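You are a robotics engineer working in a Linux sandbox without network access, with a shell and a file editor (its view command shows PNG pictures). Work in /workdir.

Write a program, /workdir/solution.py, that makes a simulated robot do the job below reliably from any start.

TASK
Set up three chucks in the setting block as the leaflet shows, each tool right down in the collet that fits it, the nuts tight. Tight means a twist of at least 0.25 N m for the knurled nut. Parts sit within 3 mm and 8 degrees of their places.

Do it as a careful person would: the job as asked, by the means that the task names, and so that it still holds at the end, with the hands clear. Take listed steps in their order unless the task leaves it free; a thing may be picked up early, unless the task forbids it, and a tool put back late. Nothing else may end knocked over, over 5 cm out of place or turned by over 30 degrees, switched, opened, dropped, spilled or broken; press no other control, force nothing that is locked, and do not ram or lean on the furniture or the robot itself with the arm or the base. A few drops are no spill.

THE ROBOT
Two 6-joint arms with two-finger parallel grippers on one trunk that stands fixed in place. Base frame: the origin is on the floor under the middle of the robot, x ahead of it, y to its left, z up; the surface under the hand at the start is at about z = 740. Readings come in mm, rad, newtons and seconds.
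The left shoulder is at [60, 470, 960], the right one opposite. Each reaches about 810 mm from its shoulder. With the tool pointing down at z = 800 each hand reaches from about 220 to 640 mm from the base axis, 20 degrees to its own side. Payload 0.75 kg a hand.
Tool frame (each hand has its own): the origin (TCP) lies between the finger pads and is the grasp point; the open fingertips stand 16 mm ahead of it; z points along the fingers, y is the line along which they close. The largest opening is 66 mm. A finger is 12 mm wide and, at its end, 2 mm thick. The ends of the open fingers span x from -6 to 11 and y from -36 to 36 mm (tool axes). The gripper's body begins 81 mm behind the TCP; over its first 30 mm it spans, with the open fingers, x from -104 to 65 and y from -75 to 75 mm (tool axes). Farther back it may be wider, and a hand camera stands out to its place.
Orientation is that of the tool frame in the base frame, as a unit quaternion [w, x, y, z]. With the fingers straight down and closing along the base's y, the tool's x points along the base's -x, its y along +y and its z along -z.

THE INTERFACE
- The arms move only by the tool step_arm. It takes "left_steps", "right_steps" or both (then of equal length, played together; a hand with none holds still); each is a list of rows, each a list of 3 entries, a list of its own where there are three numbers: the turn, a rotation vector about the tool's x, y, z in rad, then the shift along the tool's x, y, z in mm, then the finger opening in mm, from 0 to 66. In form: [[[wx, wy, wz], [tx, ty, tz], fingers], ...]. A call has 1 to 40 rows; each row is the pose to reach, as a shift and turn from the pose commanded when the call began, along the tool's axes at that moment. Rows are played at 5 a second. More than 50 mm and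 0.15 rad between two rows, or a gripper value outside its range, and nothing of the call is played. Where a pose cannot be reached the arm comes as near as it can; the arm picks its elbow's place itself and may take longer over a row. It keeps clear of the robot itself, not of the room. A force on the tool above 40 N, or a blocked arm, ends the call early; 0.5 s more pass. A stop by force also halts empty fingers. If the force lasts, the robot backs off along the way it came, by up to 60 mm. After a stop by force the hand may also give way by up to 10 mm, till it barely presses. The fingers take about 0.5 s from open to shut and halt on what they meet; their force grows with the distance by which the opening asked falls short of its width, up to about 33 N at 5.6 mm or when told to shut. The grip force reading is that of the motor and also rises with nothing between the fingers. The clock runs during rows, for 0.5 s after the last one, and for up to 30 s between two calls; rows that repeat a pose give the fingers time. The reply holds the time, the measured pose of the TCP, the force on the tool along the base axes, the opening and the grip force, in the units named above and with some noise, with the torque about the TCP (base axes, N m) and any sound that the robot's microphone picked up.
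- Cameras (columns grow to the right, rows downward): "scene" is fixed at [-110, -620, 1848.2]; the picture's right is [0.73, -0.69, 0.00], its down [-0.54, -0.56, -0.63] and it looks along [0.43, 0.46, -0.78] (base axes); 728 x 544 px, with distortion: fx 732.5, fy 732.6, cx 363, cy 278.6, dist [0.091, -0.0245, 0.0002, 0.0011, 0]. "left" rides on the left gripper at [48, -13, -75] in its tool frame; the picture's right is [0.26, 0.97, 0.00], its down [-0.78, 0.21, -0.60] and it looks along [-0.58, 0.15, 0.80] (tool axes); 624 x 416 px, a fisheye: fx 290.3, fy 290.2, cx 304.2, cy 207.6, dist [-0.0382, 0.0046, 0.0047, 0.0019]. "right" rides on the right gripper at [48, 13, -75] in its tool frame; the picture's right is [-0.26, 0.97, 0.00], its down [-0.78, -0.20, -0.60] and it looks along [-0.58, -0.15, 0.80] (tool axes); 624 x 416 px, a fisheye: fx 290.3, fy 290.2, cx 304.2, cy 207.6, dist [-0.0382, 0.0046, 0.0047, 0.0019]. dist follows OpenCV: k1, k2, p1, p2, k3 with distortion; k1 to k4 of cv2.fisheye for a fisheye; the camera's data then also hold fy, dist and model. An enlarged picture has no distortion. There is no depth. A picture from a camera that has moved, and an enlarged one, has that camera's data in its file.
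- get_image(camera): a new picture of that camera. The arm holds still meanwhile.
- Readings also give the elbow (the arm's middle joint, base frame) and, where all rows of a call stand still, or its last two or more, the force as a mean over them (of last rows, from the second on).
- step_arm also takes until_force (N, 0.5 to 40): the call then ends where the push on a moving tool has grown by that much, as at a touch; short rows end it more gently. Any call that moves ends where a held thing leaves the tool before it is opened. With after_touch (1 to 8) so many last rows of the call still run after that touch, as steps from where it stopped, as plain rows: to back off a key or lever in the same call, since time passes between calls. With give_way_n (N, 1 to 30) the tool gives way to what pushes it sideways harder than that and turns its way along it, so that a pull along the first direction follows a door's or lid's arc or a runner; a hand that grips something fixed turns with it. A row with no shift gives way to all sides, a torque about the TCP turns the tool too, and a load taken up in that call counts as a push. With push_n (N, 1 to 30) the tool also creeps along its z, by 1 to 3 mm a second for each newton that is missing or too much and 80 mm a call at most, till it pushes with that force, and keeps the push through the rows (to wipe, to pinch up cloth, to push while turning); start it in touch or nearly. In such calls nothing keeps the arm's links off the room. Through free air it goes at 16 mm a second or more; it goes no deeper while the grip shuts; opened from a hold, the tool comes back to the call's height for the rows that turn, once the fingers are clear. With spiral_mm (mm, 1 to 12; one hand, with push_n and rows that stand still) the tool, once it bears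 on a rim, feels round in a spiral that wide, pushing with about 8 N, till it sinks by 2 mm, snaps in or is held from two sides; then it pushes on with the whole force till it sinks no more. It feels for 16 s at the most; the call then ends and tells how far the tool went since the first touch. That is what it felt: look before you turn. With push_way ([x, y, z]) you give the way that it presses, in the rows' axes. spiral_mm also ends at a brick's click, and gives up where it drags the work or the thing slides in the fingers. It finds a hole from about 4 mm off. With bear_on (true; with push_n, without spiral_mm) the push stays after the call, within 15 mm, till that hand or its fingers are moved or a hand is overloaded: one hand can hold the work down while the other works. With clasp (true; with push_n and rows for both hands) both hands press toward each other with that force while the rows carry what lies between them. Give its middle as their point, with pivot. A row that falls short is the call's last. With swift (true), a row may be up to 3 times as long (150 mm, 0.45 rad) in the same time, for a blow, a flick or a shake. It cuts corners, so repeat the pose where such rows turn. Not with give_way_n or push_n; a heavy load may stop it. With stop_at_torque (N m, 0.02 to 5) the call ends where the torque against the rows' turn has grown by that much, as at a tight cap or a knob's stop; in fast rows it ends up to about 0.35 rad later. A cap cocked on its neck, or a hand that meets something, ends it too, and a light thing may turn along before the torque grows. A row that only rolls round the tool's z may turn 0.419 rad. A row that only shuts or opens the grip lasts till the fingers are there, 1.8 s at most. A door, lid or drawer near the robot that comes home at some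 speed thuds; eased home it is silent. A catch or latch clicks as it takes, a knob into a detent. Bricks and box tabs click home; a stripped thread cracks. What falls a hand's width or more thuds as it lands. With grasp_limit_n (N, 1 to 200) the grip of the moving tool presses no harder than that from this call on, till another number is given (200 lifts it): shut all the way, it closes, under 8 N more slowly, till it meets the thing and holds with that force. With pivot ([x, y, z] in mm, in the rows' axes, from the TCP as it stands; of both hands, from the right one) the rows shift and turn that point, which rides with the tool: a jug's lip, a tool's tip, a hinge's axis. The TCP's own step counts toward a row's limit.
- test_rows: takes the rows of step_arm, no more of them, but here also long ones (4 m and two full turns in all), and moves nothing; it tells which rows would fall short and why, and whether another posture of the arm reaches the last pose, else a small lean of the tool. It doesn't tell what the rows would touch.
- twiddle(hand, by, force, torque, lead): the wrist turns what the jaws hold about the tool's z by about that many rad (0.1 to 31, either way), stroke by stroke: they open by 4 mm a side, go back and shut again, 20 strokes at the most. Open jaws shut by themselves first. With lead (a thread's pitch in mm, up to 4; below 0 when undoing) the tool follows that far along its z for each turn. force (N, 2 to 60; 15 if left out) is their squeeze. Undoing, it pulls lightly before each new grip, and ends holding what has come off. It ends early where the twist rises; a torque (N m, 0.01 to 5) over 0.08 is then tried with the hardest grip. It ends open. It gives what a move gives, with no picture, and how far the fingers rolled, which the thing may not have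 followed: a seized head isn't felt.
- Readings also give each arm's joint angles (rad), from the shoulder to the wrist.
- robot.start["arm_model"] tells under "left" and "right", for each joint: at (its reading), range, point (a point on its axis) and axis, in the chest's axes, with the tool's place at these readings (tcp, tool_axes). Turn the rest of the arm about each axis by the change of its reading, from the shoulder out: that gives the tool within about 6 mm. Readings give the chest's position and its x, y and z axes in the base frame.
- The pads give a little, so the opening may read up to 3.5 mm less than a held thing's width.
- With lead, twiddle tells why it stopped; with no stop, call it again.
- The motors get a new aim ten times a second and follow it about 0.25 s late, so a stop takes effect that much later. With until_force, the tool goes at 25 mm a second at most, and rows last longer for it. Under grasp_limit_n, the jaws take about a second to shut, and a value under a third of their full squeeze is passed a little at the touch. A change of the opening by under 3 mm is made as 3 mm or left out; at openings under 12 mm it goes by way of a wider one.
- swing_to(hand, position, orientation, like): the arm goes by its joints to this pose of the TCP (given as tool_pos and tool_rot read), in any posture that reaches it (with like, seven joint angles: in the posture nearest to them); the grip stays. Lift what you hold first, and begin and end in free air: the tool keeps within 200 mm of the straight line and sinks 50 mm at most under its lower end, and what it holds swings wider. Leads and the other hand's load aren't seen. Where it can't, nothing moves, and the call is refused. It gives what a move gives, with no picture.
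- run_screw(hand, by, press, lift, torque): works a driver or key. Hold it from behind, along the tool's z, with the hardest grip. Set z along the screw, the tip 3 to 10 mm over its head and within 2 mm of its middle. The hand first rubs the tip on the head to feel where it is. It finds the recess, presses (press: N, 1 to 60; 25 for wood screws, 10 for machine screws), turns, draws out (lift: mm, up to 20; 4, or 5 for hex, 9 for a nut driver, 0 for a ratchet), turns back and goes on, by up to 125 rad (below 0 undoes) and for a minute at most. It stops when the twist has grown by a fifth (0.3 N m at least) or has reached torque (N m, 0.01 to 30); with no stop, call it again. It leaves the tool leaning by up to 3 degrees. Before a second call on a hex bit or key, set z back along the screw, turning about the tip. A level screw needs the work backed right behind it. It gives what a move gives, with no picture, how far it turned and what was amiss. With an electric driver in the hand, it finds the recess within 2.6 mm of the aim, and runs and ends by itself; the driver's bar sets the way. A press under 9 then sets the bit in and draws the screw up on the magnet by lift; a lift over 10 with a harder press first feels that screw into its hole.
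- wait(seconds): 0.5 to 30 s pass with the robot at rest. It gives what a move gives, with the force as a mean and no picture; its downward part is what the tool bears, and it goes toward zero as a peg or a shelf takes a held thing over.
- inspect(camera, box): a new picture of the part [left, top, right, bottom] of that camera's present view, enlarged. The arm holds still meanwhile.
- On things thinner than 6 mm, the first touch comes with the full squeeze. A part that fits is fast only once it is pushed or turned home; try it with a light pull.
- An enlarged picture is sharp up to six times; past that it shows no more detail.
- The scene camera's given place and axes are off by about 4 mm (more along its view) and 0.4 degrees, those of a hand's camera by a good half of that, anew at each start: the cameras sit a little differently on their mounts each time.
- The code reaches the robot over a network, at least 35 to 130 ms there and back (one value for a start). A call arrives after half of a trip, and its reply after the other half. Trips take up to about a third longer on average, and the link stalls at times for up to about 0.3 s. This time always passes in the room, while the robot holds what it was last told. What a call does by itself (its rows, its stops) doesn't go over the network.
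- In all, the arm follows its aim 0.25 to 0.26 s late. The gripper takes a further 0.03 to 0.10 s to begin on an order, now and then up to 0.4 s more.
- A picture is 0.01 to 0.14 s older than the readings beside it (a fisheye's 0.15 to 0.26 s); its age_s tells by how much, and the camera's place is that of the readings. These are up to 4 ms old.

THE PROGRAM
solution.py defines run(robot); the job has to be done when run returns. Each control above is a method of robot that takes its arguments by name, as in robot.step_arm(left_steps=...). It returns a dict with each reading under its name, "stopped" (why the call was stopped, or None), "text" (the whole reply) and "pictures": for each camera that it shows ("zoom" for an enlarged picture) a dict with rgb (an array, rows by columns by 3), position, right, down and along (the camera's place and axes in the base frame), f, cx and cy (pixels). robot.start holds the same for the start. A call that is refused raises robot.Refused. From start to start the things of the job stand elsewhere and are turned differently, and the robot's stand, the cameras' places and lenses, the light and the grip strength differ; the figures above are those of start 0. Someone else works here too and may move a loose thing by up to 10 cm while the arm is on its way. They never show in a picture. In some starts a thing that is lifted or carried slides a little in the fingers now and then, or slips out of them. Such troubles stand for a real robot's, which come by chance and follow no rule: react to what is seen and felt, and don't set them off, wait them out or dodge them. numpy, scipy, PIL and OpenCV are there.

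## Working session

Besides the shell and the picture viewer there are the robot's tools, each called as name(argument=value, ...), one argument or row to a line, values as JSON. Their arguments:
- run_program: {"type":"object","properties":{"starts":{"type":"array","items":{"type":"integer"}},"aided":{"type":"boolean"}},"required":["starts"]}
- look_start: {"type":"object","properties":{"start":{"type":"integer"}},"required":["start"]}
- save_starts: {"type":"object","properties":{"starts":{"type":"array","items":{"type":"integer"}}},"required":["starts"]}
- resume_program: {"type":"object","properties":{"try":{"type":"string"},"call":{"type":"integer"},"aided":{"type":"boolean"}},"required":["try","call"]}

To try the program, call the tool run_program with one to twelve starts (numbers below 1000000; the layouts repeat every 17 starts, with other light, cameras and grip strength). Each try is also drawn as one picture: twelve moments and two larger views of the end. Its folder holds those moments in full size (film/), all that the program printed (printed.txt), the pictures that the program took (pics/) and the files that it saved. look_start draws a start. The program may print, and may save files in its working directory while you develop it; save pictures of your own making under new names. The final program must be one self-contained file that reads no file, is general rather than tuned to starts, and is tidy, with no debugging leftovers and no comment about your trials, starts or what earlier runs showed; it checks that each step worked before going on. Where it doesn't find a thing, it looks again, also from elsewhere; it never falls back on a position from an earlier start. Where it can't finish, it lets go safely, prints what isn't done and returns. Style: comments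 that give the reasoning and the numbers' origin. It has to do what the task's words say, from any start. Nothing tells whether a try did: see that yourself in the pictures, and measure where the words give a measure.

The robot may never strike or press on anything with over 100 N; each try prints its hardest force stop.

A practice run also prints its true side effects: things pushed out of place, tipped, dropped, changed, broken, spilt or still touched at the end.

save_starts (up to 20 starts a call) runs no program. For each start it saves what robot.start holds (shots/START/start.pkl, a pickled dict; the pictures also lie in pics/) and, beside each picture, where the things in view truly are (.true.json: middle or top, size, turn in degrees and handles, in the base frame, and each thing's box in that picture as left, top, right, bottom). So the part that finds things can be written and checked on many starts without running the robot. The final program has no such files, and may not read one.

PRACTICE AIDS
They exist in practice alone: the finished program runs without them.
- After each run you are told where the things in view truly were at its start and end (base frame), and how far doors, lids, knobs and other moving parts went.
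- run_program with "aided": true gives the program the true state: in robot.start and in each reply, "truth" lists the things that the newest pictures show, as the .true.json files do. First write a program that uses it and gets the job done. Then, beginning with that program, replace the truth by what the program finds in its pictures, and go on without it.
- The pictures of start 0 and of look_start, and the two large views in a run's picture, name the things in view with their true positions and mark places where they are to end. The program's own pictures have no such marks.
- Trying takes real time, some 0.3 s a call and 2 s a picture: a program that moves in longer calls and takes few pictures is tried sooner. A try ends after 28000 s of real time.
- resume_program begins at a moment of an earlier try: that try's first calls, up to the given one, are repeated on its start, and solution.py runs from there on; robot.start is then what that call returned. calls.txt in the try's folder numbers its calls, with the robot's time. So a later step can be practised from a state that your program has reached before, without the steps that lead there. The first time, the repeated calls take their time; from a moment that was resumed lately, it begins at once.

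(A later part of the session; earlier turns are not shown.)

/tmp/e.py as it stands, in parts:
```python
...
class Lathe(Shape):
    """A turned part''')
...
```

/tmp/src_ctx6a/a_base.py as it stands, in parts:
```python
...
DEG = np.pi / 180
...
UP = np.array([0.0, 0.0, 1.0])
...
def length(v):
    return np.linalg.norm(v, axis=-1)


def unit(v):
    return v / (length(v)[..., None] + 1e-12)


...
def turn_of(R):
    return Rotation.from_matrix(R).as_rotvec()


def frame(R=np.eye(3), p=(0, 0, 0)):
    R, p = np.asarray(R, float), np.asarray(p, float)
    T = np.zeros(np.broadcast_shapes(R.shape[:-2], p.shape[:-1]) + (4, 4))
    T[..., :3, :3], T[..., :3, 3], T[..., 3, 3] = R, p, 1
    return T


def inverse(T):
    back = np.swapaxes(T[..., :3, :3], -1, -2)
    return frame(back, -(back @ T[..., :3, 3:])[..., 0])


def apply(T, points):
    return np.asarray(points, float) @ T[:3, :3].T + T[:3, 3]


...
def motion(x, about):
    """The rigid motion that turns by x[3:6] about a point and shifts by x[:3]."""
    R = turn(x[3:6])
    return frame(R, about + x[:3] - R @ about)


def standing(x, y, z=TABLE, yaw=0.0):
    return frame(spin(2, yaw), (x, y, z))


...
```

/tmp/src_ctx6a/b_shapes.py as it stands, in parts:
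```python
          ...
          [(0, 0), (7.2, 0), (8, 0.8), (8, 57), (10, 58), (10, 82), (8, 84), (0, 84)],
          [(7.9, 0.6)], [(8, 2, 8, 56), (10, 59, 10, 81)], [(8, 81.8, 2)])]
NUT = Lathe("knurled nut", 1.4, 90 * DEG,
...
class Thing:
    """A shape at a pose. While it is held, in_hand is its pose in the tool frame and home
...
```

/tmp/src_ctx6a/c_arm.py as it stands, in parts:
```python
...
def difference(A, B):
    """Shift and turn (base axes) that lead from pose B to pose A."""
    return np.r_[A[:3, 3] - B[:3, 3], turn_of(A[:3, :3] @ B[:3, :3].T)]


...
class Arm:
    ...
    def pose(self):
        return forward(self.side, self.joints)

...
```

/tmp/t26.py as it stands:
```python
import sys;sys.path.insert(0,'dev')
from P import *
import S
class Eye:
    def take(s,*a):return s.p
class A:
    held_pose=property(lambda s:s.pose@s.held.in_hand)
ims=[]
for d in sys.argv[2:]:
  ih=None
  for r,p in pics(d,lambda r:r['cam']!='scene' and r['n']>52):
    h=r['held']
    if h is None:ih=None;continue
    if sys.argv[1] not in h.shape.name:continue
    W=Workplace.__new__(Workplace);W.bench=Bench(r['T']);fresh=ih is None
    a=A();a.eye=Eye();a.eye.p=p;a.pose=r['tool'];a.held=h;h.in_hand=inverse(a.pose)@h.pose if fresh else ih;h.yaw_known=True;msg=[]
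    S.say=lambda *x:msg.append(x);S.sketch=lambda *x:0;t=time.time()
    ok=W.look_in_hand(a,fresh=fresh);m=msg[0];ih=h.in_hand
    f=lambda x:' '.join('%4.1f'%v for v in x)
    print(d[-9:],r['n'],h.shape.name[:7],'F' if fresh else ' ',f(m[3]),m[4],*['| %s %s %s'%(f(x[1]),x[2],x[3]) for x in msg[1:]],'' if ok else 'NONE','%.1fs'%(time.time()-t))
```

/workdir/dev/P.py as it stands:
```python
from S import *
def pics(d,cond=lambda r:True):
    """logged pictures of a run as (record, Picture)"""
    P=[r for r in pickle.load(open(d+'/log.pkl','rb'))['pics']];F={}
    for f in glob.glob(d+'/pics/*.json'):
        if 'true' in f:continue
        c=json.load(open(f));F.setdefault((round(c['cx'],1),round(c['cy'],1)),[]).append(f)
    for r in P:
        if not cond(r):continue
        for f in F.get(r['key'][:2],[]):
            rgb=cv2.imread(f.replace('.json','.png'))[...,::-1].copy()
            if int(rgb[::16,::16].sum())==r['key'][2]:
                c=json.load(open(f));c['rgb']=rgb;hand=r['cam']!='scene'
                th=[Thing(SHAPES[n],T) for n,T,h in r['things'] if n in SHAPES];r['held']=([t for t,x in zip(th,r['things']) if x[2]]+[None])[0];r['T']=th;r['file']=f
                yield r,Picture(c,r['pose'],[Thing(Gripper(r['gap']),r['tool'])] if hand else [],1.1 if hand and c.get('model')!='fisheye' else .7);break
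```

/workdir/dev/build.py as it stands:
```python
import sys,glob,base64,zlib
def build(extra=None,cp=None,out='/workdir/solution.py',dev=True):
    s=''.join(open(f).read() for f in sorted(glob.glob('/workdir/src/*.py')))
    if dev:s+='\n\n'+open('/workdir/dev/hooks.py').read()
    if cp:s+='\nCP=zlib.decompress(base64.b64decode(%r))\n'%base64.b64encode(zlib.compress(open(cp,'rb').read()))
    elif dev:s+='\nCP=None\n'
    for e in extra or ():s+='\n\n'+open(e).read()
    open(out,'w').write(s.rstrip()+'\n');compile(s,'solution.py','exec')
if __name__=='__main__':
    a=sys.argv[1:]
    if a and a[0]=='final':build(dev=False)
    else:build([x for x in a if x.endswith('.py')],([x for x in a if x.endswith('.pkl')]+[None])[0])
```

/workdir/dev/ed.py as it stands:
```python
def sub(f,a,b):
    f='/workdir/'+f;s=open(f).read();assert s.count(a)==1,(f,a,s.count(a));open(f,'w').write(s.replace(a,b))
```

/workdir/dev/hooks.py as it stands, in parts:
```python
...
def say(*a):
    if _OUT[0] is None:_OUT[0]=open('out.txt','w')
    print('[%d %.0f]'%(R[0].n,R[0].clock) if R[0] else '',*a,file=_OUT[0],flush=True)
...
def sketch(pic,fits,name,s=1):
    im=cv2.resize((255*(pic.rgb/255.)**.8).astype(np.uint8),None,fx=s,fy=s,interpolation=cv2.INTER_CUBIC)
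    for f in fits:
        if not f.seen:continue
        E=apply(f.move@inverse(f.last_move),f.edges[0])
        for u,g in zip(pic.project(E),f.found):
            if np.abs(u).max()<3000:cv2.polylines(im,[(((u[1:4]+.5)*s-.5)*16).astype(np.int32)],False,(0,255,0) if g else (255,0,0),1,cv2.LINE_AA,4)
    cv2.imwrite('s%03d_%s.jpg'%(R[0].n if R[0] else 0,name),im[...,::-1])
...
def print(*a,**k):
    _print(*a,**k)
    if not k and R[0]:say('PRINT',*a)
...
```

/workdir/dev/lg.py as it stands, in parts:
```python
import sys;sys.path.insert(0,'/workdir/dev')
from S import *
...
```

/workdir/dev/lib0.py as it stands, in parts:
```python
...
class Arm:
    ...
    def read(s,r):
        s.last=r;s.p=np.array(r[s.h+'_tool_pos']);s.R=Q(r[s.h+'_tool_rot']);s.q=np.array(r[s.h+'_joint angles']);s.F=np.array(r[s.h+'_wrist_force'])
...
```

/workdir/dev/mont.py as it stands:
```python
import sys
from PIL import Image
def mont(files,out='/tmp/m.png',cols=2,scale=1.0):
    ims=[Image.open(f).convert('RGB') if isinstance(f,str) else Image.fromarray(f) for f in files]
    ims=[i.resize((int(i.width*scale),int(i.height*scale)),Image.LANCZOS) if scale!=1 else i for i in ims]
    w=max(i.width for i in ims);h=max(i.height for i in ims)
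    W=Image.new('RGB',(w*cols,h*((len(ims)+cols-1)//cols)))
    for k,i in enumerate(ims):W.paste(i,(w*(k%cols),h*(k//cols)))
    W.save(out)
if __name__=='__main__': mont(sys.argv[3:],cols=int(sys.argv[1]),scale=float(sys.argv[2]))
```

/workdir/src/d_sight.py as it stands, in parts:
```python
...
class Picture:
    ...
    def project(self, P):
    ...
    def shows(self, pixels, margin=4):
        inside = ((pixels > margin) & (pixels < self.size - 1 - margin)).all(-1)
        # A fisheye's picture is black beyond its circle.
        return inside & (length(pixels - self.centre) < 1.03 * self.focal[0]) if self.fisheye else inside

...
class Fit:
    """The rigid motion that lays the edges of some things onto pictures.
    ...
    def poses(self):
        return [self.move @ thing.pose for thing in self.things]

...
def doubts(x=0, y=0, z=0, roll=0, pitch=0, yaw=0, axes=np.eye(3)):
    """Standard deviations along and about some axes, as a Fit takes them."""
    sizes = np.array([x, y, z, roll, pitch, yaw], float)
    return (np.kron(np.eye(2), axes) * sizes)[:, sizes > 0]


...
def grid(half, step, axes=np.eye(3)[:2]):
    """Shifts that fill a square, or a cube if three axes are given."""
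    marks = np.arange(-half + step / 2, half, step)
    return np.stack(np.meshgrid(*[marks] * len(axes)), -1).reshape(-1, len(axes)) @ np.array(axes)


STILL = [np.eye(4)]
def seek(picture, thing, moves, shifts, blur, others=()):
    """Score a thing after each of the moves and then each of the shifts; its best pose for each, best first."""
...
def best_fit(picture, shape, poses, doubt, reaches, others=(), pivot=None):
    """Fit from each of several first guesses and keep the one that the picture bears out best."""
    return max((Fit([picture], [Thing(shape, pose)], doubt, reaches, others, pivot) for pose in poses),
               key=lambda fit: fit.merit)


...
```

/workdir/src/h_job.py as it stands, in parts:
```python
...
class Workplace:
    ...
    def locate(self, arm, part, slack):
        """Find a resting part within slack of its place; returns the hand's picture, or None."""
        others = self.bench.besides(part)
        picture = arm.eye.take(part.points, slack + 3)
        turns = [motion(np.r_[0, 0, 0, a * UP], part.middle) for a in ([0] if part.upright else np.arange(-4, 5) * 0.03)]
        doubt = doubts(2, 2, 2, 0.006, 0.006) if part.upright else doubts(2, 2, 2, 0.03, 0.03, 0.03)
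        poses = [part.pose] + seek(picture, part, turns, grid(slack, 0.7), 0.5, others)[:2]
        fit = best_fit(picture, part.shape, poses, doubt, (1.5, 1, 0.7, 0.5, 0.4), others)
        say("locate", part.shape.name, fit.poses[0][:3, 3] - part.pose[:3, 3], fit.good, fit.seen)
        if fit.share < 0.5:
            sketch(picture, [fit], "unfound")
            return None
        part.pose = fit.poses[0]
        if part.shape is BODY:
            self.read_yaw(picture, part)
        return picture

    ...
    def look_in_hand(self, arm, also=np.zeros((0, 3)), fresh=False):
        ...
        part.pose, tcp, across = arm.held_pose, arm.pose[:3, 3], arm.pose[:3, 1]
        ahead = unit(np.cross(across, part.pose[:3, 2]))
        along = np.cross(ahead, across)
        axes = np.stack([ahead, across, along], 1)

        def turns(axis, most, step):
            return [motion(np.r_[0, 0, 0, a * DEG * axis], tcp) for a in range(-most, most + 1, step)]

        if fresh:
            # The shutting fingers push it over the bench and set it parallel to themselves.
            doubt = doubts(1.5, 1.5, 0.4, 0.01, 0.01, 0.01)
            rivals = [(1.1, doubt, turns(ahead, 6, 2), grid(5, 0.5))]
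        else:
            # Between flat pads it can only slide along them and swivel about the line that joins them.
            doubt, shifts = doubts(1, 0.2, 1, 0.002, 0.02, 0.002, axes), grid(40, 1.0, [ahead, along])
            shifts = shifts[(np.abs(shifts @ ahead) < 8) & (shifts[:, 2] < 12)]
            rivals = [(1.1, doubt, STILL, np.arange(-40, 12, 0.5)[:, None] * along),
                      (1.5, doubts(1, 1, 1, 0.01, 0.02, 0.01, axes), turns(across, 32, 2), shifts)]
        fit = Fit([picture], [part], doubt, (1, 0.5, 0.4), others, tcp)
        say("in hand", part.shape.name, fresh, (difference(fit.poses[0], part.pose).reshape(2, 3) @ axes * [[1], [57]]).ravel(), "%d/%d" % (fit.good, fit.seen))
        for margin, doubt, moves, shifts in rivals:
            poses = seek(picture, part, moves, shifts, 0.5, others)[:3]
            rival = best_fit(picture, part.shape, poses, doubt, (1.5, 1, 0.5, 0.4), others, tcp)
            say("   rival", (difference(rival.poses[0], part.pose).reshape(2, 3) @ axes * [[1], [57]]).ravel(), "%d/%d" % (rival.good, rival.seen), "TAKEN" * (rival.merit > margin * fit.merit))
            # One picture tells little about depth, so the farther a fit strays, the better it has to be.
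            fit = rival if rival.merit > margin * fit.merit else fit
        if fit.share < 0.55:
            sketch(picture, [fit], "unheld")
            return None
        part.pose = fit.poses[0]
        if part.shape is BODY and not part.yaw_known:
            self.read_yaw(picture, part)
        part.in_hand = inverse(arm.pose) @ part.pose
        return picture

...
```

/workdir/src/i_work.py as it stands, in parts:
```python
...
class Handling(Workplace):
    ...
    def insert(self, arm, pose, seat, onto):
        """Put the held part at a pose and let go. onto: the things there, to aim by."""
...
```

View /tmp/m.png

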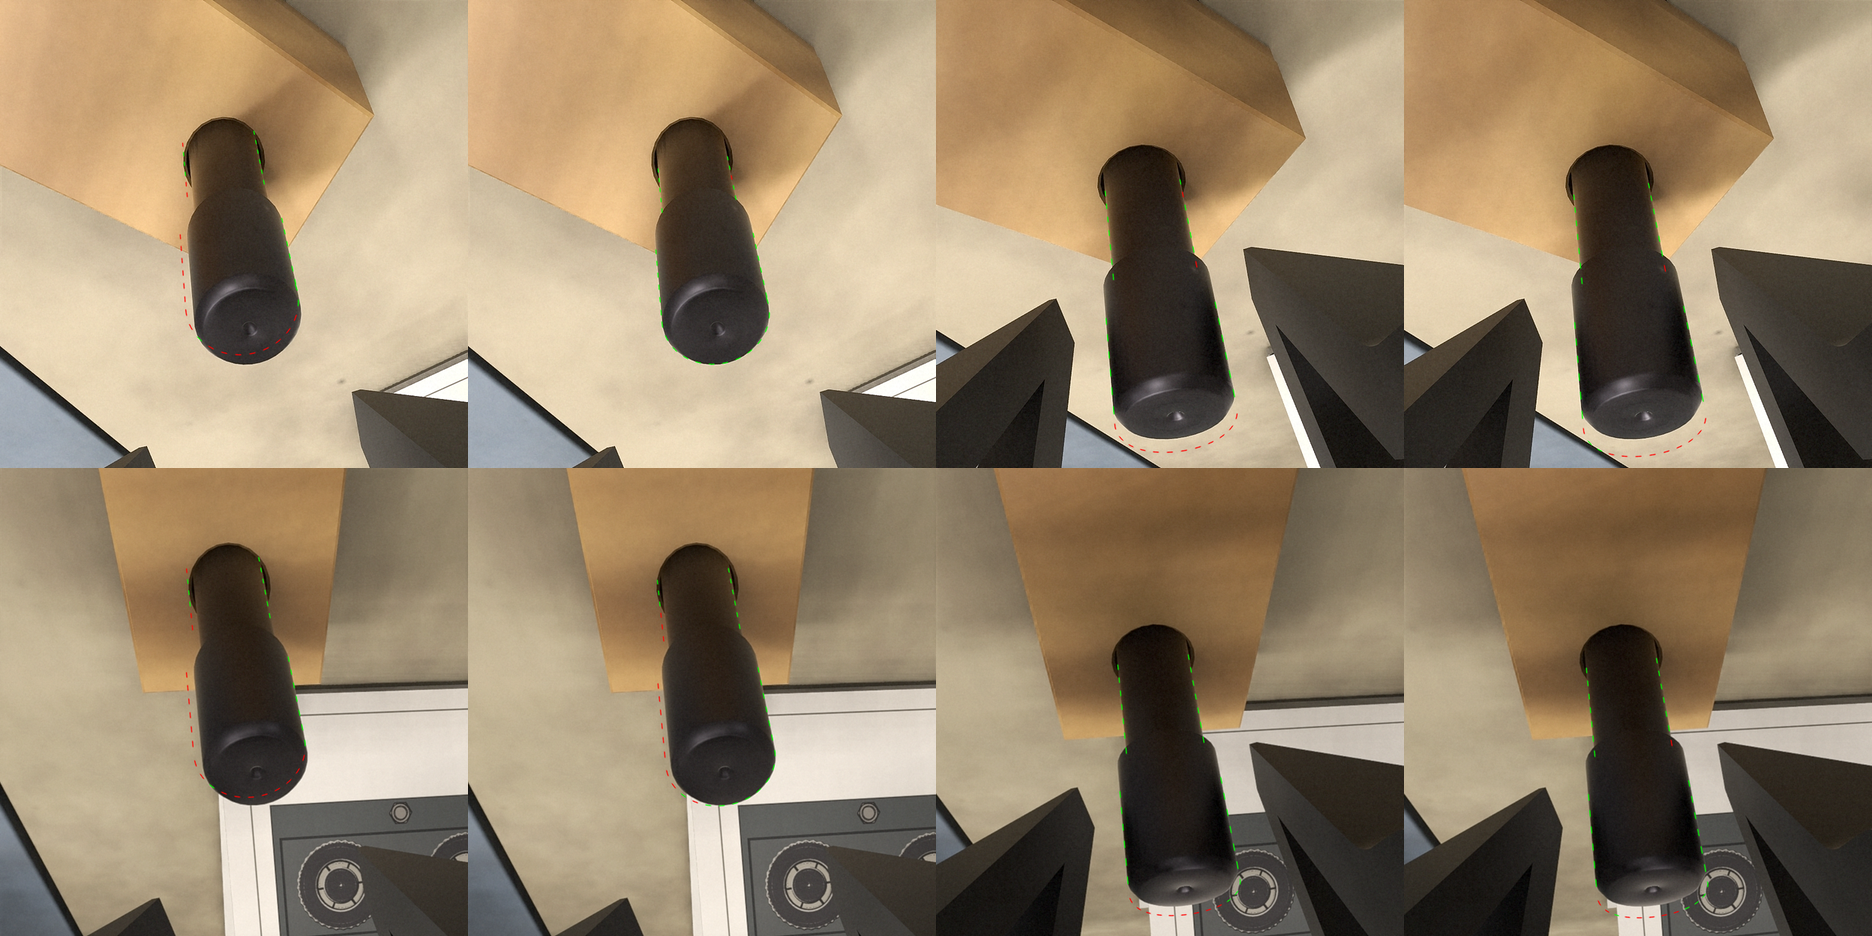

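```bash
cd /workdir; grep -h "SEATED" runs/031*/out.txt | cut -d' ' -f4- | sort | awk '{print}' | grep -v "body\|collet"; cat > /tmp/t29.py <<'EOF'
import sys;sys.path.insert(0,'dev')
from P import *
import S,re
res={}
for d in sorted(glob.glob('runs/031*')):
  ns={int(m.group(1)):m.group(2) for m in re.finditer(r'\[(\d+) \d+\] locate ([a-z ]+) \[',open(d+'/out.txt').read())}
  for r,p in pics(d,lambda r:r['cam']!='scene' and r['n'] in ns):
    c=[t for t in r['T'] if t.shape.name==ns[r['n']]]
    if not c:continue
    t=min(c,key=lambda t:length(p.project(t.middle)-p.size/2));oth=[x for x in r['T'] if x is not t]
    if not t.upright:continue
    D=doubts(2,2,2,.006,.006);sight=unit(t.middle-p.eye)
    f0=best_fit(p,t.shape,seek(p,t,STILL,grid(12,.7),.5,oth)[:2],D,(1.5,1,.7,.5,.4),oth)
    t0=time.time()
    ps=seek(p,t,[frame(p=z*UP) for z in (-3,0,3)],grid(12,.7),.7,oth)[:4]
    f1=best_fit(p,t.shape,ps,D,(2.5,1.5,1,.7,.5,.4),oth);t1=time.time()-t0
    if f1.merit>1.1*f0.merit or f1.merit<.9*f0.merit or f1.share<.75:print(d[-2:],r['n'],t.shape.name,'%d/%d %d/%d'%(f0.good,f0.seen,f1.good,f1.seen),(f1.poses[0]-f0.poses[0])[:3,3],'%.1f'%t1)
    res.setdefault(t.shape.name,[]).append((f0.share,f1.share,f1.poses[0][2,3]))
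for k,v in res.items():print(k,len(v),np.mean(v,0),np.std(v,0)[2])
EOF
python3 /tmp/t29.py
```

```text
edge finder [ 0.19  0.16  1.01  0.15  0.11 -0.  ] 60 62
edge finder [-0.04 -0.01  0.54 -0.48 -0.38  0.  ] 56 60
edge finder [-0.14 -0.14 -2.41  0.05  0.06 -0.  ] 50 58
edge finder [-0.27  0.13 -0.96 -0.49  0.49 -0.  ] 54 59
reamer [ 0.04 -0.01 -0.23 -0.01 -0.07 -0.  ] 12 22
reamer [ 0.05  0.06  0.01 -0.09  0.01 -0.  ] 15 23
reamer [ 0.2  -0.25 -0.55 -0.38 -0.26 -0.  ] 14 23
reamer [ 0.31 -0.19  9.94 -0.07 -0.21 -0.  ] 19 28
test bar [ 0.01  0.03 -0.36  0.06 -0.1   0.  ] 31 31
test bar [ 0.02 -0.01 -0.12 -0.04 -0.05 -0.  ] 10 33
test bar [ 0.04  0.07 -6.01  0.1   0.02  0.  ] 5 27
test bar [ 0.05 -0.11 -2.35 -0.12 -0.02 -0.  ] 5 31
test bar [-0.    0.21  0.8   0.85 -0.01 -0.  ] 19 31
test bar [-0.04  0.07 -1.21 -0.01  0.2   0.  ] 30 30
test bar [-0.08  0.19  3.46  0.22  0.09 -0.  ] 14 35
test bar [-0.13  0.08  0.18  0.13  0.2   0.  ] 5 21
21 193 medium collet 72/90 76/90 [-0.03  0.37 -0.36] 0.2
21 221 large collet 0/92 1/92 [-0.11 -0.5   0.06] 0.1
21 230 large collet 69/94 69/94 [ 0.21  0.25 -0.58] 0.1
21 334 reamer 39/53 55/60 [-2.13  6.55 -2.08] 0.1
21 367 reamer 34/64 33/59 [-2.76 -2.32 -2.93] 0.2
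21 369 reamer 31/52 42/62 [-7.71 -4.96  3.3 ] 0.2
21 396 test bar 25/37 34/35 [ 2.67 -0.73 -3.09] 0.1
21 398 test bar 27/38 36/36 [-0.26  0.12 -3.34] 0.1
21 436 knurled nut 34/47 35/47 [ 0.    0.   -0.01] 0.1
31 199 chuck body 17/101 17/101 [-0.33  1.51  2.82] 0.2
31 216 chuck body 32/109 37/110 [-0.42  0.54 -0.74] 0.2
32 165 small collet 76/91 70/91 [-0.72  0.21  0.62] 0.2
32 191 medium collet 60/90 69/90 [-0.11 -0.02  0.29] 0.2
33 55 chuck body 56/96 77/96 [ 0.64 -1.45 -1.67] 0.2
33 97 chuck body 7/104 6/109 [0.59 1.26 2.45] 0.2
33 212 medium collet 63/88 71/88 [-0.76 -0.79  0.87] 0.1
33 214 medium collet 66/91 73/91 [ 0.64  0.42 -0.9 ] 0.2
33 241 large collet 67/93 71/93 [-0.61 -0.94  1.07] 0.1
33 243 large collet 70/91 68/91 [ 0.    0.   -0.03] 0.2
33 343 test bar 24/36 33/34 [ 3.51  1.04 -3.52] 0.1
33 345 test bar 28/38 36/36 [-0.22 -0.02 -2.31] 0.1
33 381 knurled nut 22/39 22/39 [ 0.12  0.11 -0.  ] 0.1
chuck body 38 [  0.8    0.81 739.36] 1.1405368749956553
small collet 6 [  0.8    0.8  740.72] 0.7870205672777448
medium collet 6 [  0.76   0.81 740.21] 0.9411102458680459
large collet 7 [  0.65   0.66 739.79] 1.3756128441027589
edge finder 8 [  0.96   0.96 755.86] 19.045474037107045
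reamer 8 [  0.83   0.88 758.05] 23.637546591646295
test bar 6 [  0.79   0.99 743.83] 0.9421741145834409
knurled nut 6 [  0.77   0.77 740.44] 0.30872308994171954
```

```bash
cd /workdir; cat > /tmp/t30.py <<'EOF'
import sys;sys.path.insert(0,'dev')
from P import *
import S,re
V=[]
for d in sorted(glob.glob('runs/031*'))+sorted(glob.glob('runs/02[3-8]*')):
  if not glob.glob(d+'/log.pkl'):continue
  try:
   for r,p in pics(d,lambda r:r['cam']!='scene'):
    for t in r['T']:
      if t.shape.name=='test bar' and t is not r['held'] and t.upright and not p.fisheye and length(t.middle-p.eye)<200 and p.shows(p.project(apply(t.pose,[[0,0,84],[0,0,50]])),30).all():
        z=746 if t.pose[2,3]<765 else 789
        oth=[x for x in r['T'] if x is not t];t.pose=standing(*t.pose[:2,3],z)
        ps=seek(p,t,[frame(p=z*UP) for z in (-3,0,3)],grid(8,.7),.7,oth)[:4]
        f=best_fit(p,t.shape,ps,doubts(2,2,2,.006,.006),(2.5,1.5,1,.7,.5,.4),oth)
        if f.share>.8:V.append((p,f.poses[0],oth,z));print(d,r['n'],z,'%.1f'%(f.poses[0][2,3]-z),f.good,f.seen,'%.0f'%length(t.middle-p.eye))
  except Exception as e:print(d,e)
for rs,rh,dr in [(8,10,2),(7.9,9.9,2),(7.9,9.85,2),(7.8,9.8,2),(7.9,9.9,2.5),(7.9,9.9,3),(7.9,9.9,1.5),(7.8,9.8,1.5)]:
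  sh=Lathe("test bar", 1.5, 88 * DEG,[(0, 0), (7.2, 0), (8, 0.8), (8, 57), (10, 58), (10, 82), (8, 84), (0, 84)],[(7.9, 0.6)], [(rs, 2, rs, 56), (rh, 59, rh, 81)], [(rh-dr, 83.8-dr, dr)])
  o=[]
  for p,T,oth,z in V:
    f=Fit([p],[Thing(sh,T)],doubts(4,4,4,.006,.006),(1.5,1,.7,.5,.4,.4),oth);o.append((f.poses[0][2,3]-z,f.share))
  print(rs,rh,dr,np.mean(o,0),np.std(o,0))
EOF
python3 /tmp/t30.py
```

```text
runs/031_start21 396 746 -2.9 34 35 152
runs/031_start21 398 746 -2.5 36 36 112
runs/031_start21 430 789 -2.1 31 31 153
runs/031_start32 332 746 -1.4 35 35 146
runs/031_start32 334 746 -0.4 35 36 105
runs/031_start32 426 789 -3.3 22 25 102
runs/031_start32 428 789 -0.2 32 32 146
runs/031_start33 268 746 -3.5 35 36 161
runs/031_start33 274 746 -3.2 34 35 158
runs/031_start33 343 746 -3.3 34 35 143
runs/031_start33 345 746 -2.5 35 36 106
runs/031_start33 375 789 -1.4 30 33 143
runs/025_start21 244 746 -2.3 36 36 166
runs/025_start21 301 746 -2.3 34 34 151
runs/025_start21 303 746 -1.6 36 36 112
runs/025_start21 305 746 -1.6 35 36 111
runs/025_start21 329 789 -1.5 29 29 145
runs/025_start24 361 746 -2.4 33 34 145
runs/025_start24 363 746 2.3 28 34 106
runs/025_start24 365 746 -0.6 34 36 107
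runs/026_start21 94 746 -2.6 34 34 150
runs/026_start21 103 746 -2.3 33 33 159
runs/026_start21 112 746 -2.0 34 34 148
runs/027_start21 54 746 -2.1 34 34 155
runs/027_start21 64 746 -2.2 35 36 136
runs/027_start21 79 746 -2.3 35 35 150
runs/027_start21 94 746 -2.1 34 34 157
runs/027_start21 109 746 -2.3 35 35 155
8 10 2 [-1.86  0.97] [1.14 0.05]
7.9 9.9 2 [-1.17  0.98] [1.11 0.05]
7.9 9.85 2 [-1.09  0.97] [1.11 0.05]
7.8 9.8 2 [-1.48  0.92] [1.16 0.19]
7.9 9.9 2.5 [-0.9   0.98] [1.15 0.05]
7.9 9.9 3 [-0.63  0.98] [1.16 0.04]
7.9 9.9 1.5 [-1.45  0.96] [1.12 0.05]
7.8 9.8 1.5 [-1.74  0.93] [1.17 0.14]
```

```bash
cd /workdir; cat > /tmp/e3.py <<'EOF'
import sys;sys.path.insert(0,'/workdir/dev')
from ed import sub
sub('src/b_shapes.py',"[(7.9, 0.6)], [(8, 2, 8, 56), (10, 59, 10, 81)], [(8, 81.8, 2)])]","[(7.8, 0.6)], [(7.9, 2, 7.9, 56), (9.85, 59, 9.85, 80)], [(7.05, 81, 2.8)])]")
s=open('/workdir/src/h_job.py').read()
a=s.index("        if fresh:\n            # The shutting");b=s.index("        if fit.share < 0.55:\n            sketch(picture, [fit], \"unheld\")")
s=s[:a]+'''        def worth(fit):
            """One picture tells little about depth, so the farther a fit strays, the better it has to be."""
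            move = fit.poses[0] @ inverse(part.pose)
            sideways, _, slide = np.abs((apply(move, tcp) - tcp) @ axes)
            swivel = abs(turn_of(move[:3, :3]) @ across) / DEG
            return fit.merit / (1 + min(0.03 * slide, 0.1) + min(0.04 * (sideways + swivel), 0.5))

        if fresh:
            # The shutting fingers push it over the bench and set it parallel to themselves.
            doubt = doubts(1.5, 1.5, 0.7, 0.01, 0.01, 0.01)
            searches = [(doubt, turns(ahead, 6, 2), grid(5, 0.5))]
        else:
            # Between flat pads it can only slide along them and swivel about the line that joins them.
            doubt, wide = doubts(1, 0.2, 1, 0.002, 0.02, 0.002, axes), doubts(1, 1, 1, 0.01, 0.02, 0.01, axes)
            shifts = grid(40, 1.0, [ahead, along])
            searches = [(doubt, STILL, np.arange(-40, 12, 0.5)[:, None] * along),
                        (wide, turns(across, 4, 2), grid(3, 0.5, [ahead, along])),
                        (wide, turns(across, 32, 2), shifts[(np.abs(shifts @ ahead) < 8) & (shifts @ along < 12)])]
        fits = [Fit([picture], [part], doubt, (1, 0.5, 0.4), others, tcp)]
        for doubt, moves, shifts in searches:
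            fits += [Fit([picture], [Thing(part.shape, pose)], doubt, (1.5, 1, 0.5, 0.4), others, tcp)
                     for pose in seek(picture, part, moves, shifts, 0.5, others)[:3]]
        fit = max(fits, key=worth)
        say("in hand", part.shape.name, fresh, *[x for f in (fits[0], fit, max(fits, key=lambda f: f.merit)) for x in ((difference(f.poses[0], part.pose).reshape(2, 3) @ axes * [[1], [57]]).ravel().round(1), "%d/%d" % (f.good, f.seen))])
'''+s[b:]
open('/workdir/src/h_job.py','w').write(s)
sub('src/h_job.py','''        turns = [motion(np.r_[0, 0, 0, a * UP], part.middle) for a in ([0] if part.upright else np.arange(-4, 5) * 0.03)]
''','''        moves = [motion(np.r_[z * UP, a * UP], part.middle)
                 for z in (-2.5, 0, 2.5) for a in ([0] if part.upright else np.arange(-4, 5) * 0.03)]
''')
sub('src/h_job.py','''        poses = [part.pose] + seek(picture, part, turns, grid(slack, 0.7), 0.5, others)[:2]
        fit = best_fit(picture, part.shape, poses, doubt, (1.5, 1, 0.7, 0.5, 0.4), others)
''','''        poses = [part.pose] + seek(picture, part, moves, grid(slack, 0.7), 0.7, others)[:4]
        fit = best_fit(picture, part.shape, poses, doubt, (2.5, 1.5, 1, 0.7, 0.5, 0.4), others)
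''')
EOF
python3 /tmp/e3.py; python3 - <<'EOF'
s=open('/tmp/t26.py').read()
s=s[:s.index("    print(d[-9:]")]+"    print(d[-2:],r['n'],h.shape.name[:7],'F' if fresh else ' ',m[4],'|',f(m[5]),m[6],'' if m[8]==m[6] else '| '+f(m[7])+' '+m[8],'' if ok else 'NONE','%.1fs'%(time.time()-t))\n"
open('/tmp/t26.py','w').write(s)
EOF
python3 /tmp/t26.py 'r' runs/031_start21 runs/031_start32 runs/031_start33 | grep -v "collet\|large\|body\|chuck"
```

```text
21 264 edge fi F 17/17 |  1.2 -2.4  0.1 -1.9 -0.0 -0.0 18/18   0.1s
21 266 edge fi   20/39 |  3.7  0.3 -2.6  0.6 -4.1  0.0 36/39 |  4.8  0.2 -3.7  0.4 -5.7  0.0 38/41  0.2s
21 269 edge fi   29/39 |  3.2 -0.1 -1.7 -0.0 -3.8 -0.0 39/42   0.2s
21 271 edge fi   38/42 | -0.0  0.1  0.0  0.1  0.1 -0.0 39/42   0.2s
21 301 edge fi F 6/11 |  0.3  1.2  0.0 -0.1 -0.0 -0.0 11/11   0.1s
21 303 edge fi   36/36 |  1.3 -0.1 -0.2 -0.0 -0.9 -0.0 36/36 |  1.0 -0.3  0.4 -0.3 -1.3 -0.0 37/38  0.2s
21 305 edge fi   35/37 | -0.1  0.1 -0.4 -0.0 -0.0  0.0 35/37   0.2s
21 307 edge fi   35/37 |  0.0  0.0 -0.0 -0.0  0.0 -0.0 35/37   0.2s
21 336 reamer F 8/21 |  5.0 -1.1 -0.1 -0.1 -0.0 39.8 18/20   0.1s
21 338 reamer   28/39 |  1.2 -0.5 -0.1 -0.5 -1.8 10.0 38/40   0.4s
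21 342 reamer   36/40 | -0.1  0.2 -0.4  0.0  0.1 -0.1 36/40 |  1.0  0.1 -2.1  0.1  0.6 -0.0 37/39  0.4s
21 344 reamer   37/40 |  0.0  0.0 -0.2  0.0  0.2 -0.4 37/40 |  1.7 -0.2 -3.3  0.8  2.1 39.8 37/39  0.3s
21 371 reamer F 15/21 |  0.4 -0.9 -0.2 -0.1 -0.1 -0.2 15/21   0.1s
21 373 reamer   28/41 |  1.5  0.1 -9.7  0.3  0.0  9.8 41/44   0.4s
21 401 test ba F 13/18 | -4.9 -0.9  0.0 -1.9 -0.0  0.0 20/25   0.1s
21 403 test ba   16/44 |  4.9  0.7 -2.0  0.4 -1.8  0.0 29/42   0.2s
21 406 test ba   28/42 |  0.4  0.3 -1.4  0.4 -1.8  0.0 33/41   0.2s
21 408 test ba   34/42 | -1.0  0.2  1.6  0.4  2.3 -0.0 37/39   0.2s
21 438 knurled F 15/46 |  0.2  2.0 -0.0  1.9 -0.0 -0.0 36/47   0.1s
21 440 knurled   36/47 | -0.3  0.0  0.1 -0.1  1.4 -0.0 38/47   0.2s
21 443 knurled   40/47 |  0.0 -0.0 -0.5 -0.0 -0.2 -0.0 40/47   0.2s
32 253 edge fi F 15/16 | -0.5 -1.1  0.1 -1.7 -0.1  0.0 18/18   0.1s
32 255 edge fi   38/38 |  0.9  0.1  0.0  0.0 -0.7  0.0 38/38   0.2s
32 259 edge fi   37/38 |  0.1  0.1 -0.4  0.1 -0.0  0.0 38/38   0.2s
32 261 edge fi   37/38 | -0.1  0.3 -0.1  0.5  0.3 -0.0 37/37   0.2s
32 297 reamer F 10/20 | -1.2  1.0 -0.0 -0.2  0.0 49.7 18/19   0.1s
32 299 reamer   34/38 |  0.1 -0.1  0.2 -0.0  0.1 10.1 37/39   0.3s
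32 302 reamer   35/39 |  0.4 -0.1 -0.6 -0.1  0.0 49.5 38/39   0.4s
32 304 reamer   35/39 |  0.8 -0.2 -1.5 -0.2 -0.0  9.9 38/39   0.4s
32 336 test ba F 13/14 |  0.1  0.9  0.3  2.0 -0.0  0.0 16/16   0.1s
32 338 test ba   28/35 |  0.2 -0.6 -0.9 -0.5 -0.0 -0.0 35/35   0.2s
32 341 test ba   33/33 | -0.2 -0.0  0.3 -0.0  0.1  0.0 33/33   0.2s
32 343 test ba   31/33 | -0.3 -0.0  0.3 -0.0  0.3  0.0 31/33 | -0.1  0.0 -7.9 -0.2  0.3  0.0 34/37  0.2s
32 401 test ba F 6/36 | -0.1 -1.0 -0.4  0.2  0.0 -0.0 31/31   0.1s
32 403 test ba   31/32 | -0.8  0.0 -0.3  0.0  0.1  0.0 31/31   0.2s
32 407 test ba   34/35 | -0.6  0.0 -0.1  0.0  0.2  0.0 34/35 |  0.3  0.1 -1.2  0.1 -1.6  0.0 35/35  0.2s
32 409 test ba   35/37 | -0.3  0.1 -0.2  0.0  0.0  0.0 35/37 |  0.7  0.0 -1.1 -0.0 -1.8  0.0 37/37  0.2s
32 436 knurled F 43/47 |  0.2  0.6  0.1  0.1  0.0  0.0 44/47   0.1s
32 438 knurled   39/46 |  0.5  0.2 -0.3  0.1 -0.0  0.0 41/47   0.2s
32 442 knurled   37/47 |  0.0 -0.0 -0.0 -0.1 -0.2  0.0 37/47   0.2s
33 272 edge fi F 12/17 |  2.6 -0.2 -0.0  0.2 -0.0 -0.0 13/13   0.1s
33 274 edge fi   32/34 |  0.1 -0.1  0.0 -0.0 -0.1 -0.0 32/34 |  0.8 -0.1 -0.6 -0.1 -1.9 -0.0 34/38  0.2s
33 278 edge fi   36/36 | -0.2 -0.0  0.0  0.0 -0.0 -0.0 36/36   0.2s
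33 280 edge fi   32/34 |  0.1  0.0 -0.2  0.0 -0.2 -0.0 32/34 |  1.4 -0.1 -1.7 -0.0 -1.7 -0.0 34/38  0.2s
33 312 reamer F 10/21 |  2.8 -0.2  0.1 -0.1  0.2 39.8 19/20   0.1s
33 314 reamer   38/39 |  0.3 -0.0 -0.3  0.0  0.4 50.0 39/40 |  0.7 -0.1 -1.0  0.0  0.2  9.9 39/39  0.3s
33 318 reamer   38/40 |  0.1  0.1 -0.6  0.0  0.0  0.1 39/40   0.4s
33 320 reamer   38/40 |  0.0  0.0 -0.3  0.0 -0.1  0.2 38/40   0.4s
33 348 test ba F 15/16 | -0.2  0.1  0.1  0.0  0.0 -0.0 15/16 | -3.2  1.1 -0.1  0.1 -0.0 -0.0 18/23  0.1s
33 350 test ba   26/34 |  0.1  0.3 -1.7  0.4  0.2 -0.0 34/34   0.2s
33 352 test ba   34/34 | -0.2  0.0 -0.0  0.0  0.0 -0.0 34/34   0.2s
33 354 test ba   34/34 | -0.2 -0.0  0.0  0.0  0.2  0.0 34/34   0.2s
33 384 knurled F 21/38 |  1.3 -0.7  0.2 -0.3 -0.0 -0.0 34/39   0.1s
33 386 knurled   35/39 |  0.4  0.0  0.1  0.0 -0.5  0.0 35/39   0.2s
33 389 knurled   33/39 |  0.1 -0.0 -0.1  0.0 -0.1 -0.0 33/39   0.2s
```

```bash
cd /workdir; python3 dev/build.py
```

```text
(no output)
```

run_program(
  starts=[34,35,36,40],
)

```text
start 34: the program ran to its end; ended at 456 s after 291 calls; force stops 0; side effects: none; picture: runs/032_start34/film.png
truly, at the start (base frame, mm): chuck body middle [366.0, -28.0, 773.0], turned 127.0 degrees; small collet middle [253.0, 116.0, 760.0], turned -25.0 degrees; edge finder middle [498.0, -332.0, 790.0], turned -99.0 degrees; chuck body middle [484.0, 56.0, 773.0], turned 146.0 degrees; medium collet middle [329.0, 114.0, 760.0], turned -135.0 degrees; reamer middle [444.0, -323.0, 794.0], turned -99.0 degrees; chuck body middle [404.0, -114.0, 773.0], turned 67.0 degrees; large collet middle [261.0, 13.0, 760.0], turned 49.0 degrees; test bar middle [553.0, -341.0, 788.0], turned -99.0 degrees; knurled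 nut middle [333.0, -125.0, 752.0], turned -95.0 degrees; knurled nut middle [336.0, -236.0, 752.0], turned 63.0 degrees; knurled nut middle [274.0, -337.0, 752.0], turned -81.0 degrees; locking pin middle [350.0, 266.0, 764.0], turned -90.0 degrees; chuck block middle [479.0, 100.0, 755.0], turned -83.0 degrees; pin rest middle [350.0, 255.0, 752.0], turned -90.0 degrees; tool block middle [498.0, -332.0, 757.0], turned -99.0 degrees
truly, at the end (base frame, mm): chuck body middle [490.0, -109.0, 783.0], turned 92.0 degrees; small collet middle [491.0, -35.0, 810.0], turned -50.0 degrees; edge finder middle [498.0, -332.0, 790.0], turned -99.0 degrees; chuck body middle [490.0, -35.0, 783.0], turned 89.0 degrees; medium collet middle [490.0, -109.0, 810.0], turned -133.0 degrees; reamer middle [444.0, -323.0, 794.0], turned -99.0 degrees; chuck body middle [490.0, -184.0, 783.0], turned 92.0 degrees; large collet middle [261.0, 13.0, 760.0], turned 49.0 degrees; test bar middle [553.0, -341.0, 788.0], turned -99.0 degrees; knurled nut middle [333.0, -125.0, 752.0], turned -95.0 degrees; knurled nut middle [336.0, -236.0, 752.0], turned 63.0 degrees; knurled nut middle [274.0, -337.0, 752.0], turned -81.0 degrees; locking pin middle [350.0, 266.0, 764.0], turned -90.0 degrees; letter t type middle [317.0, 381.0, 767.0], turned -90.0 degrees; pin rest middle [350.0, 255.0, 752.0], turned -90.0 degrees; letter h type middle [363.0, 381.0, 767.0], turned -90.0 degrees
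T2: this is the large collet
T3: the right hand is held up 8 mm short
T3: the right hand is held up 31 mm short
T3: the right hand is held up 30 mm short
T3: the right hand is held up 29 mm short
T3: the right hand is held up 29 mm short
T3: the right hand is held up 28 mm short
T3: the right hand is held up 29 mm short
Giving up: the large collet could not be fitted
Not done - T1: edge finder, knurled nut, tightening; T2: reamer, knurled nut, tightening; T3: large collet, test bar, knurled nut, tightening

start 35: the program ran to its end; ended at 6 s after 7 calls; force stops 0; side effects: none; picture: runs/032_start35/film.png
truly, at the start (base frame, mm): chuck body middle [481.0, -145.0, 773.0], turned -8.0 degrees; small collet middle [439.0, 70.0, 760.0], turned -79.0 degrees; edge finder middle [507.0, -313.0, 790.0], turned -115.0 degrees; chuck body middle [539.0, 196.0, 773.0], turned -88.0 degrees; medium collet middle [368.0, 52.0, 760.0], turned 75.0 degrees; reamer middle [457.0, -290.0, 794.0], turned -115.0 degrees; chuck body middle [620.0, 207.0, 773.0], turned -138.0 degrees; large collet middle [482.0, -81.0, 760.0], turned 17.0 degrees; test bar middle [556.0, -337.0, 788.0], turned -115.0 degrees; knurled nut middle [411.0, -117.0, 752.0], turned 4.0 degrees; knurled nut middle [369.0, -232.0, 752.0], turned 63.0 degrees; knurled nut middle [373.0, -339.0, 752.0], turned -54.0 degrees; tool block middle [507.0, -313.0, 757.0], turned -115.0 degrees; locking pin middle [450.0, 266.0, 764.0], turned -90.0 degrees; pin rest middle [450.0, 255.0, 752.0], turned -90.0 degrees; chuck block middle [575.0, 82.0, 755.0], turned -90.0 degrees
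truly, at the end (base frame, mm): chuck body middle [481.0, -145.0, 773.0], turned -8.0 degrees; small collet middle [439.0, 70.0, 760.0], turned -79.0 degrees; edge finder middle [507.0, -313.0, 790.0], turned -115.0 degrees; chuck body middle [539.0, 196.0, 773.0], turned -88.0 degrees; medium collet middle [368.0, 52.0, 760.0], turned 75.0 degrees; reamer middle [457.0, -290.0, 794.0], turned -115.0 degrees; chuck body middle [620.0, 207.0, 773.0], turned -138.0 degrees; large collet middle [482.0, -81.0, 760.0], turned 17.0 degrees; test bar middle [556.0, -337.0, 788.0], turned -115.0 degrees; knurled nut middle [411.0, -117.0, 752.0], turned 4.0 degrees; knurled nut middle [369.0, -232.0, 752.0], turned 63.0 degrees; knurled nut middle [373.0, -339.0, 752.0], turned -54.0 degrees; locking pin middle [450.0, 266.0, 764.0], turned -90.0 degrees; letter t type middle [417.0, 381.0, 767.0], turned -90.0 degrees
Giving up: the setting block is not in sight
Not done - T1: chuck body, small collet, edge finder, knurled nut, tightening; T2: chuck body, medium collet, reamer, knurled nut, tightening; T3: chuck body, large collet, test bar, knurled nut, tightening

start 36: the program ran to its end; ended at 2235 s after 1193 calls; force stops 0; side effects: none; picture: runs/032_start36/film.png
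truly, at the start (base frame, mm): chuck body middle [602.0, 43.0, 773.0], turned 144.0 degrees; small collet middle [458.0, 104.0, 760.0], turned 34.0 degrees; edge finder middle [543.0, -201.0, 790.0], turned -70.0 degrees; chuck body middle [597.0, 272.0, 773.0], turned -84.0 degrees; medium collet middle [330.0, 214.0, 760.0], turned 8.0 degrees; reamer middle [492.0, -220.0, 794.0], turned -70.0 degrees; chuck body middle [481.0, 266.0, 773.0], turned 106.0 degrees; large collet middle [436.0, 5.0, 760.0], turned -156.0 degrees; test bar middle [595.0, -182.0, 788.0], turned -70.0 degrees; knurled nut middle [325.0, 24.0, 752.0], turned -61.0 degrees; knurled nut middle [385.0, -61.0, 752.0], turned -94.0 degrees; knurled nut middle [373.0, -149.0, 752.0], turned 47.0 degrees; locking pin middle [400.0, 366.0, 764.0], turned -90.0 degrees; pin rest middle [400.0, 355.0, 752.0], turned -90.0 degrees; chuck block middle [525.0, 182.0, 755.0], turned -90.0 degrees; letter t type middle [367.0, 481.0, 767.0], turned -90.0 degrees
truly, at the end (base frame, mm): chuck body middle [540.0, -85.0, 783.0], turned 88.0 degrees; small collet middle [540.0, 65.0, 810.0], turned 75.0 degrees; edge finder middle [540.0, 65.0, 834.0], turned -125.0 degrees; chuck body middle [540.0, -9.0, 783.0], turned 90.0 degrees; medium collet middle [540.0, -9.0, 810.0], turned -72.0 degrees; reamer middle [540.0, -9.0, 838.0], turned -18.0 degrees; chuck body middle [540.0, 65.0, 783.0], turned 90.0 degrees; large collet middle [540.0, -86.0, 810.0], turned -172.0 degrees; test bar middle [540.0, -86.0, 832.0], turned -72.0 degrees; knurled nut middle [540.0, 65.0, 819.0], turned -119.0 degrees; knurled nut middle [540.0, -9.0, 819.0], turned -121.0 degrees; knurled nut middle [540.0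, -85.0, 819.0], turned 58.0 degrees; locking pin middle [400.0, 366.0, 764.0], turned -90.0 degrees
T1: the chuck body slipped out of the fingers
T1: the chuck body is not where it was
T2: the nut does not come tight
All three chucks are set up and tight.

start 40: the program ran to its end; ended at 1389 s after 806 calls; force stops 0; side effects: none; picture: runs/032_start40/film.png
truly, at the start (base frame, mm): chuck body middle [392.0, 222.0, 773.0], turned -91.0 degrees; small collet middle [315.0, -17.0, 760.0], turned -91.0 degrees; edge finder middle [532.0, -220.0, 790.0], turned -92.0 degrees; chuck body middle [620.0, -104.0, 773.0], turned -65.0 degrees; medium collet middle [329.0, 128.0, 760.0], turned 47.0 degrees; reamer middle [477.0, -218.0, 794.0], turned -92.0 degrees; chuck body middle [631.0, 70.0, 760.0], turned 26.0 degrees; large collet middle [486.0, 62.0, 760.0], turned -178.0 degrees; test bar middle [587.0, -222.0, 788.0], turned -92.0 degrees; knurled nut middle [383.0, -84.0, 752.0], turned 25.0 degrees; knurled nut middle [360.0, -210.0, 752.0], turned 176.0 degrees; knurled nut middle [360.0, -304.0, 752.0], turned -7.0 degrees; yellow hex key middle [355.0, -835.0, 800.0], turned -90.0 degrees; star knob middle [350.0, -728.0, 751.0], turned -90.0 degrees; star knob middle [350.0, -650.0, 751.0], turned -90.0 degrees; spacer sleeve middle [425.0, -695.0, 761.0], turned -90.0 degrees
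truly, at the end (base frame, mm): chuck body middle [540.0, 15.0, 783.0], turned -92.0 degrees; small collet middle [540.0, 15.0, 810.0], turned -31.0 degrees; edge finder middle [540.0, 15.0, 834.0], turned -136.0 degrees; chuck body middle [540.0, -135.0, 783.0], turned -93.0 degrees; medium collet middle [540.0, -59.0, 810.0], turned -4.0 degrees; reamer middle [540.0, -59.0, 838.0], turned -126.0 degrees; chuck body middle [540.0, -60.0, 783.0], turned -92.0 degrees; large collet middle [540.0, -134.0, 810.0], turned -124.0 degrees; test bar middle [541.0, -134.0, 832.0], turned -88.0 degrees; knurled nut middle [540.0, 15.0, 819.0], turned -1.0 degrees; knurled nut middle [540.0, -60.0, 819.0], turned 151.0 degrees; knurled nut middle [540.0, -135.0, 819.0], turned -101.0 degrees; locking pin middle [400.0, 316.0, 764.0], turned -90.0 degrees; pin rest middle [400.0, 305.0, 752.0], turned -90.0 degrees; letter t type middle [367.0, 431.0, 767.0], turned -90.0 degrees
T2: no free way for the right arm
All three chucks are set up and tight.
```

```bash
cd /workdir; grep -v "lower" runs/032_start34/out.txt | sed -n '/checkpoint 11/,$p' | cut -c1-220 | head -40; cat runs/032_start35/out.txt; ls runs/032_start35/pics; tail -n1 runs/032_start{36,40}/out.txt
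```

```text
[230 356] checkpoint 11
[231 356] grasp large collet [261.42  15.81 759.93] right cost 0.2 tilt 25
[233 363] locate large collet [ 1.28  0.42 -1.11] 66 93
[233 363] bore 7.9 8 0.8151513494128405
[235 365] locate large collet [-0.7  -0.06  0.58] 74 92
[236 366]   reach [ 0.81  0.83 -9.58]
[237 367]   reach [ 0.91  0.92 -9.49]
[238 369]   reach [ 0.55 -1.56 -7.98]
[239 370]   reach [ 0.47 -2.45 -7.98]
[240 371]   reach [ 1.09 -0.72 -6.01]
[241 373]   reach [ 0.5  -1.72 -7.99]
[241 373] PRINT T3: the right hand is held up 8 mm short
[243 376] grasp large collet [262.04  16.16 759.4 ] right cost 0.2 tilt 25
[245 380] locate large collet [-0.09  0.34  0.82] 70 97
[245 380] bore 8.15 8 0.8557532761598344
[248 384] locate large collet [-0.29 -0.43 -0.55] 68 92
[249 386]   reach [  4.45  -4.54 -29.92]
[249 386] PRINT T3: the right hand is held up 31 mm short
[251 388] grasp large collet [261.66  16.11 759.67] right cost 0.2 tilt 25
[253 392] locate large collet [-0.64 -0.37  0.83] 69 95
[253 392] bore 8.15 8 0.8342324058124158
[256 396] locate large collet [ 0.49 -0.12 -1.66] 66 92
[257 398]   reach [  6.44  -5.44 -28.72]
[257 398] PRINT T3: the right hand is held up 30 mm short
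[259 400] grasp large collet [261.49  15.59 758.84] right cost 0.2 tilt 25
[261 405] locate large collet [0.07 1.1  1.64] 68 94
[261 405] bore 8.15 8 0.845945612253728
[264 409] locate large collet [-0.4  -0.38 -0.19] 68 91
[265 411]   reach [  5.11  -2.22 -28.15]
[265 411] PRINT T3: the right hand is held up 29 mm short
[267 413] grasp large collet [261.11  16.36 760.3 ] right cost 0.2 tilt 25
[269 420] locate large collet [ 0.42 -1.46 -0.91] 72 97
[269 420] bore 7.9 8 0.87235265791138
[272 425] locate large collet [ 0.31 -0.18 -0.03] 70 92
[273 427]   reach [  7.28  -4.12 -27.72]
[273 427] PRINT T3: the right hand is held up 29 mm short
[275 429] grasp large collet [261.85  14.66 759.36] right cost 0.2 tilt 25
[277 432] locate large collet [-0.66 -0.55  1.59] 67 95
[277 432] bore 7.9 8 0.8636341827691767
[280 437] locate large collet [ 0.29  0.7  -1.38] 71 93
[7 3] PRINT Giving up: the setting block is not in sight
[7 3] PRINT Not done - T1: chuck body, small collet, edge finder, knurled nut, tightening; T2: chuck body, medium collet, reamer, knurled nut, tightening; T3: chuck body, large collet, test bar, knurled nut, tightening
[7 3] real 10.355912208557129
000_left.json
000_left.png
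000_right.json
000_right.png
000_scene.json
000_scene.png
003_scene.json
003_scene.png
004_zoom.json
004_zoom.png
005_zoom.json
005_zoom.png
006_zoom.json
006_zoom.png
007_zoom.json
007_zoom.png
==> runs/032_start36/out.txt <==
[1193 2235] real 2078.6908876895905

==> runs/032_start40/out.txt <==
[806 1388] real 1355.1003115177155
```

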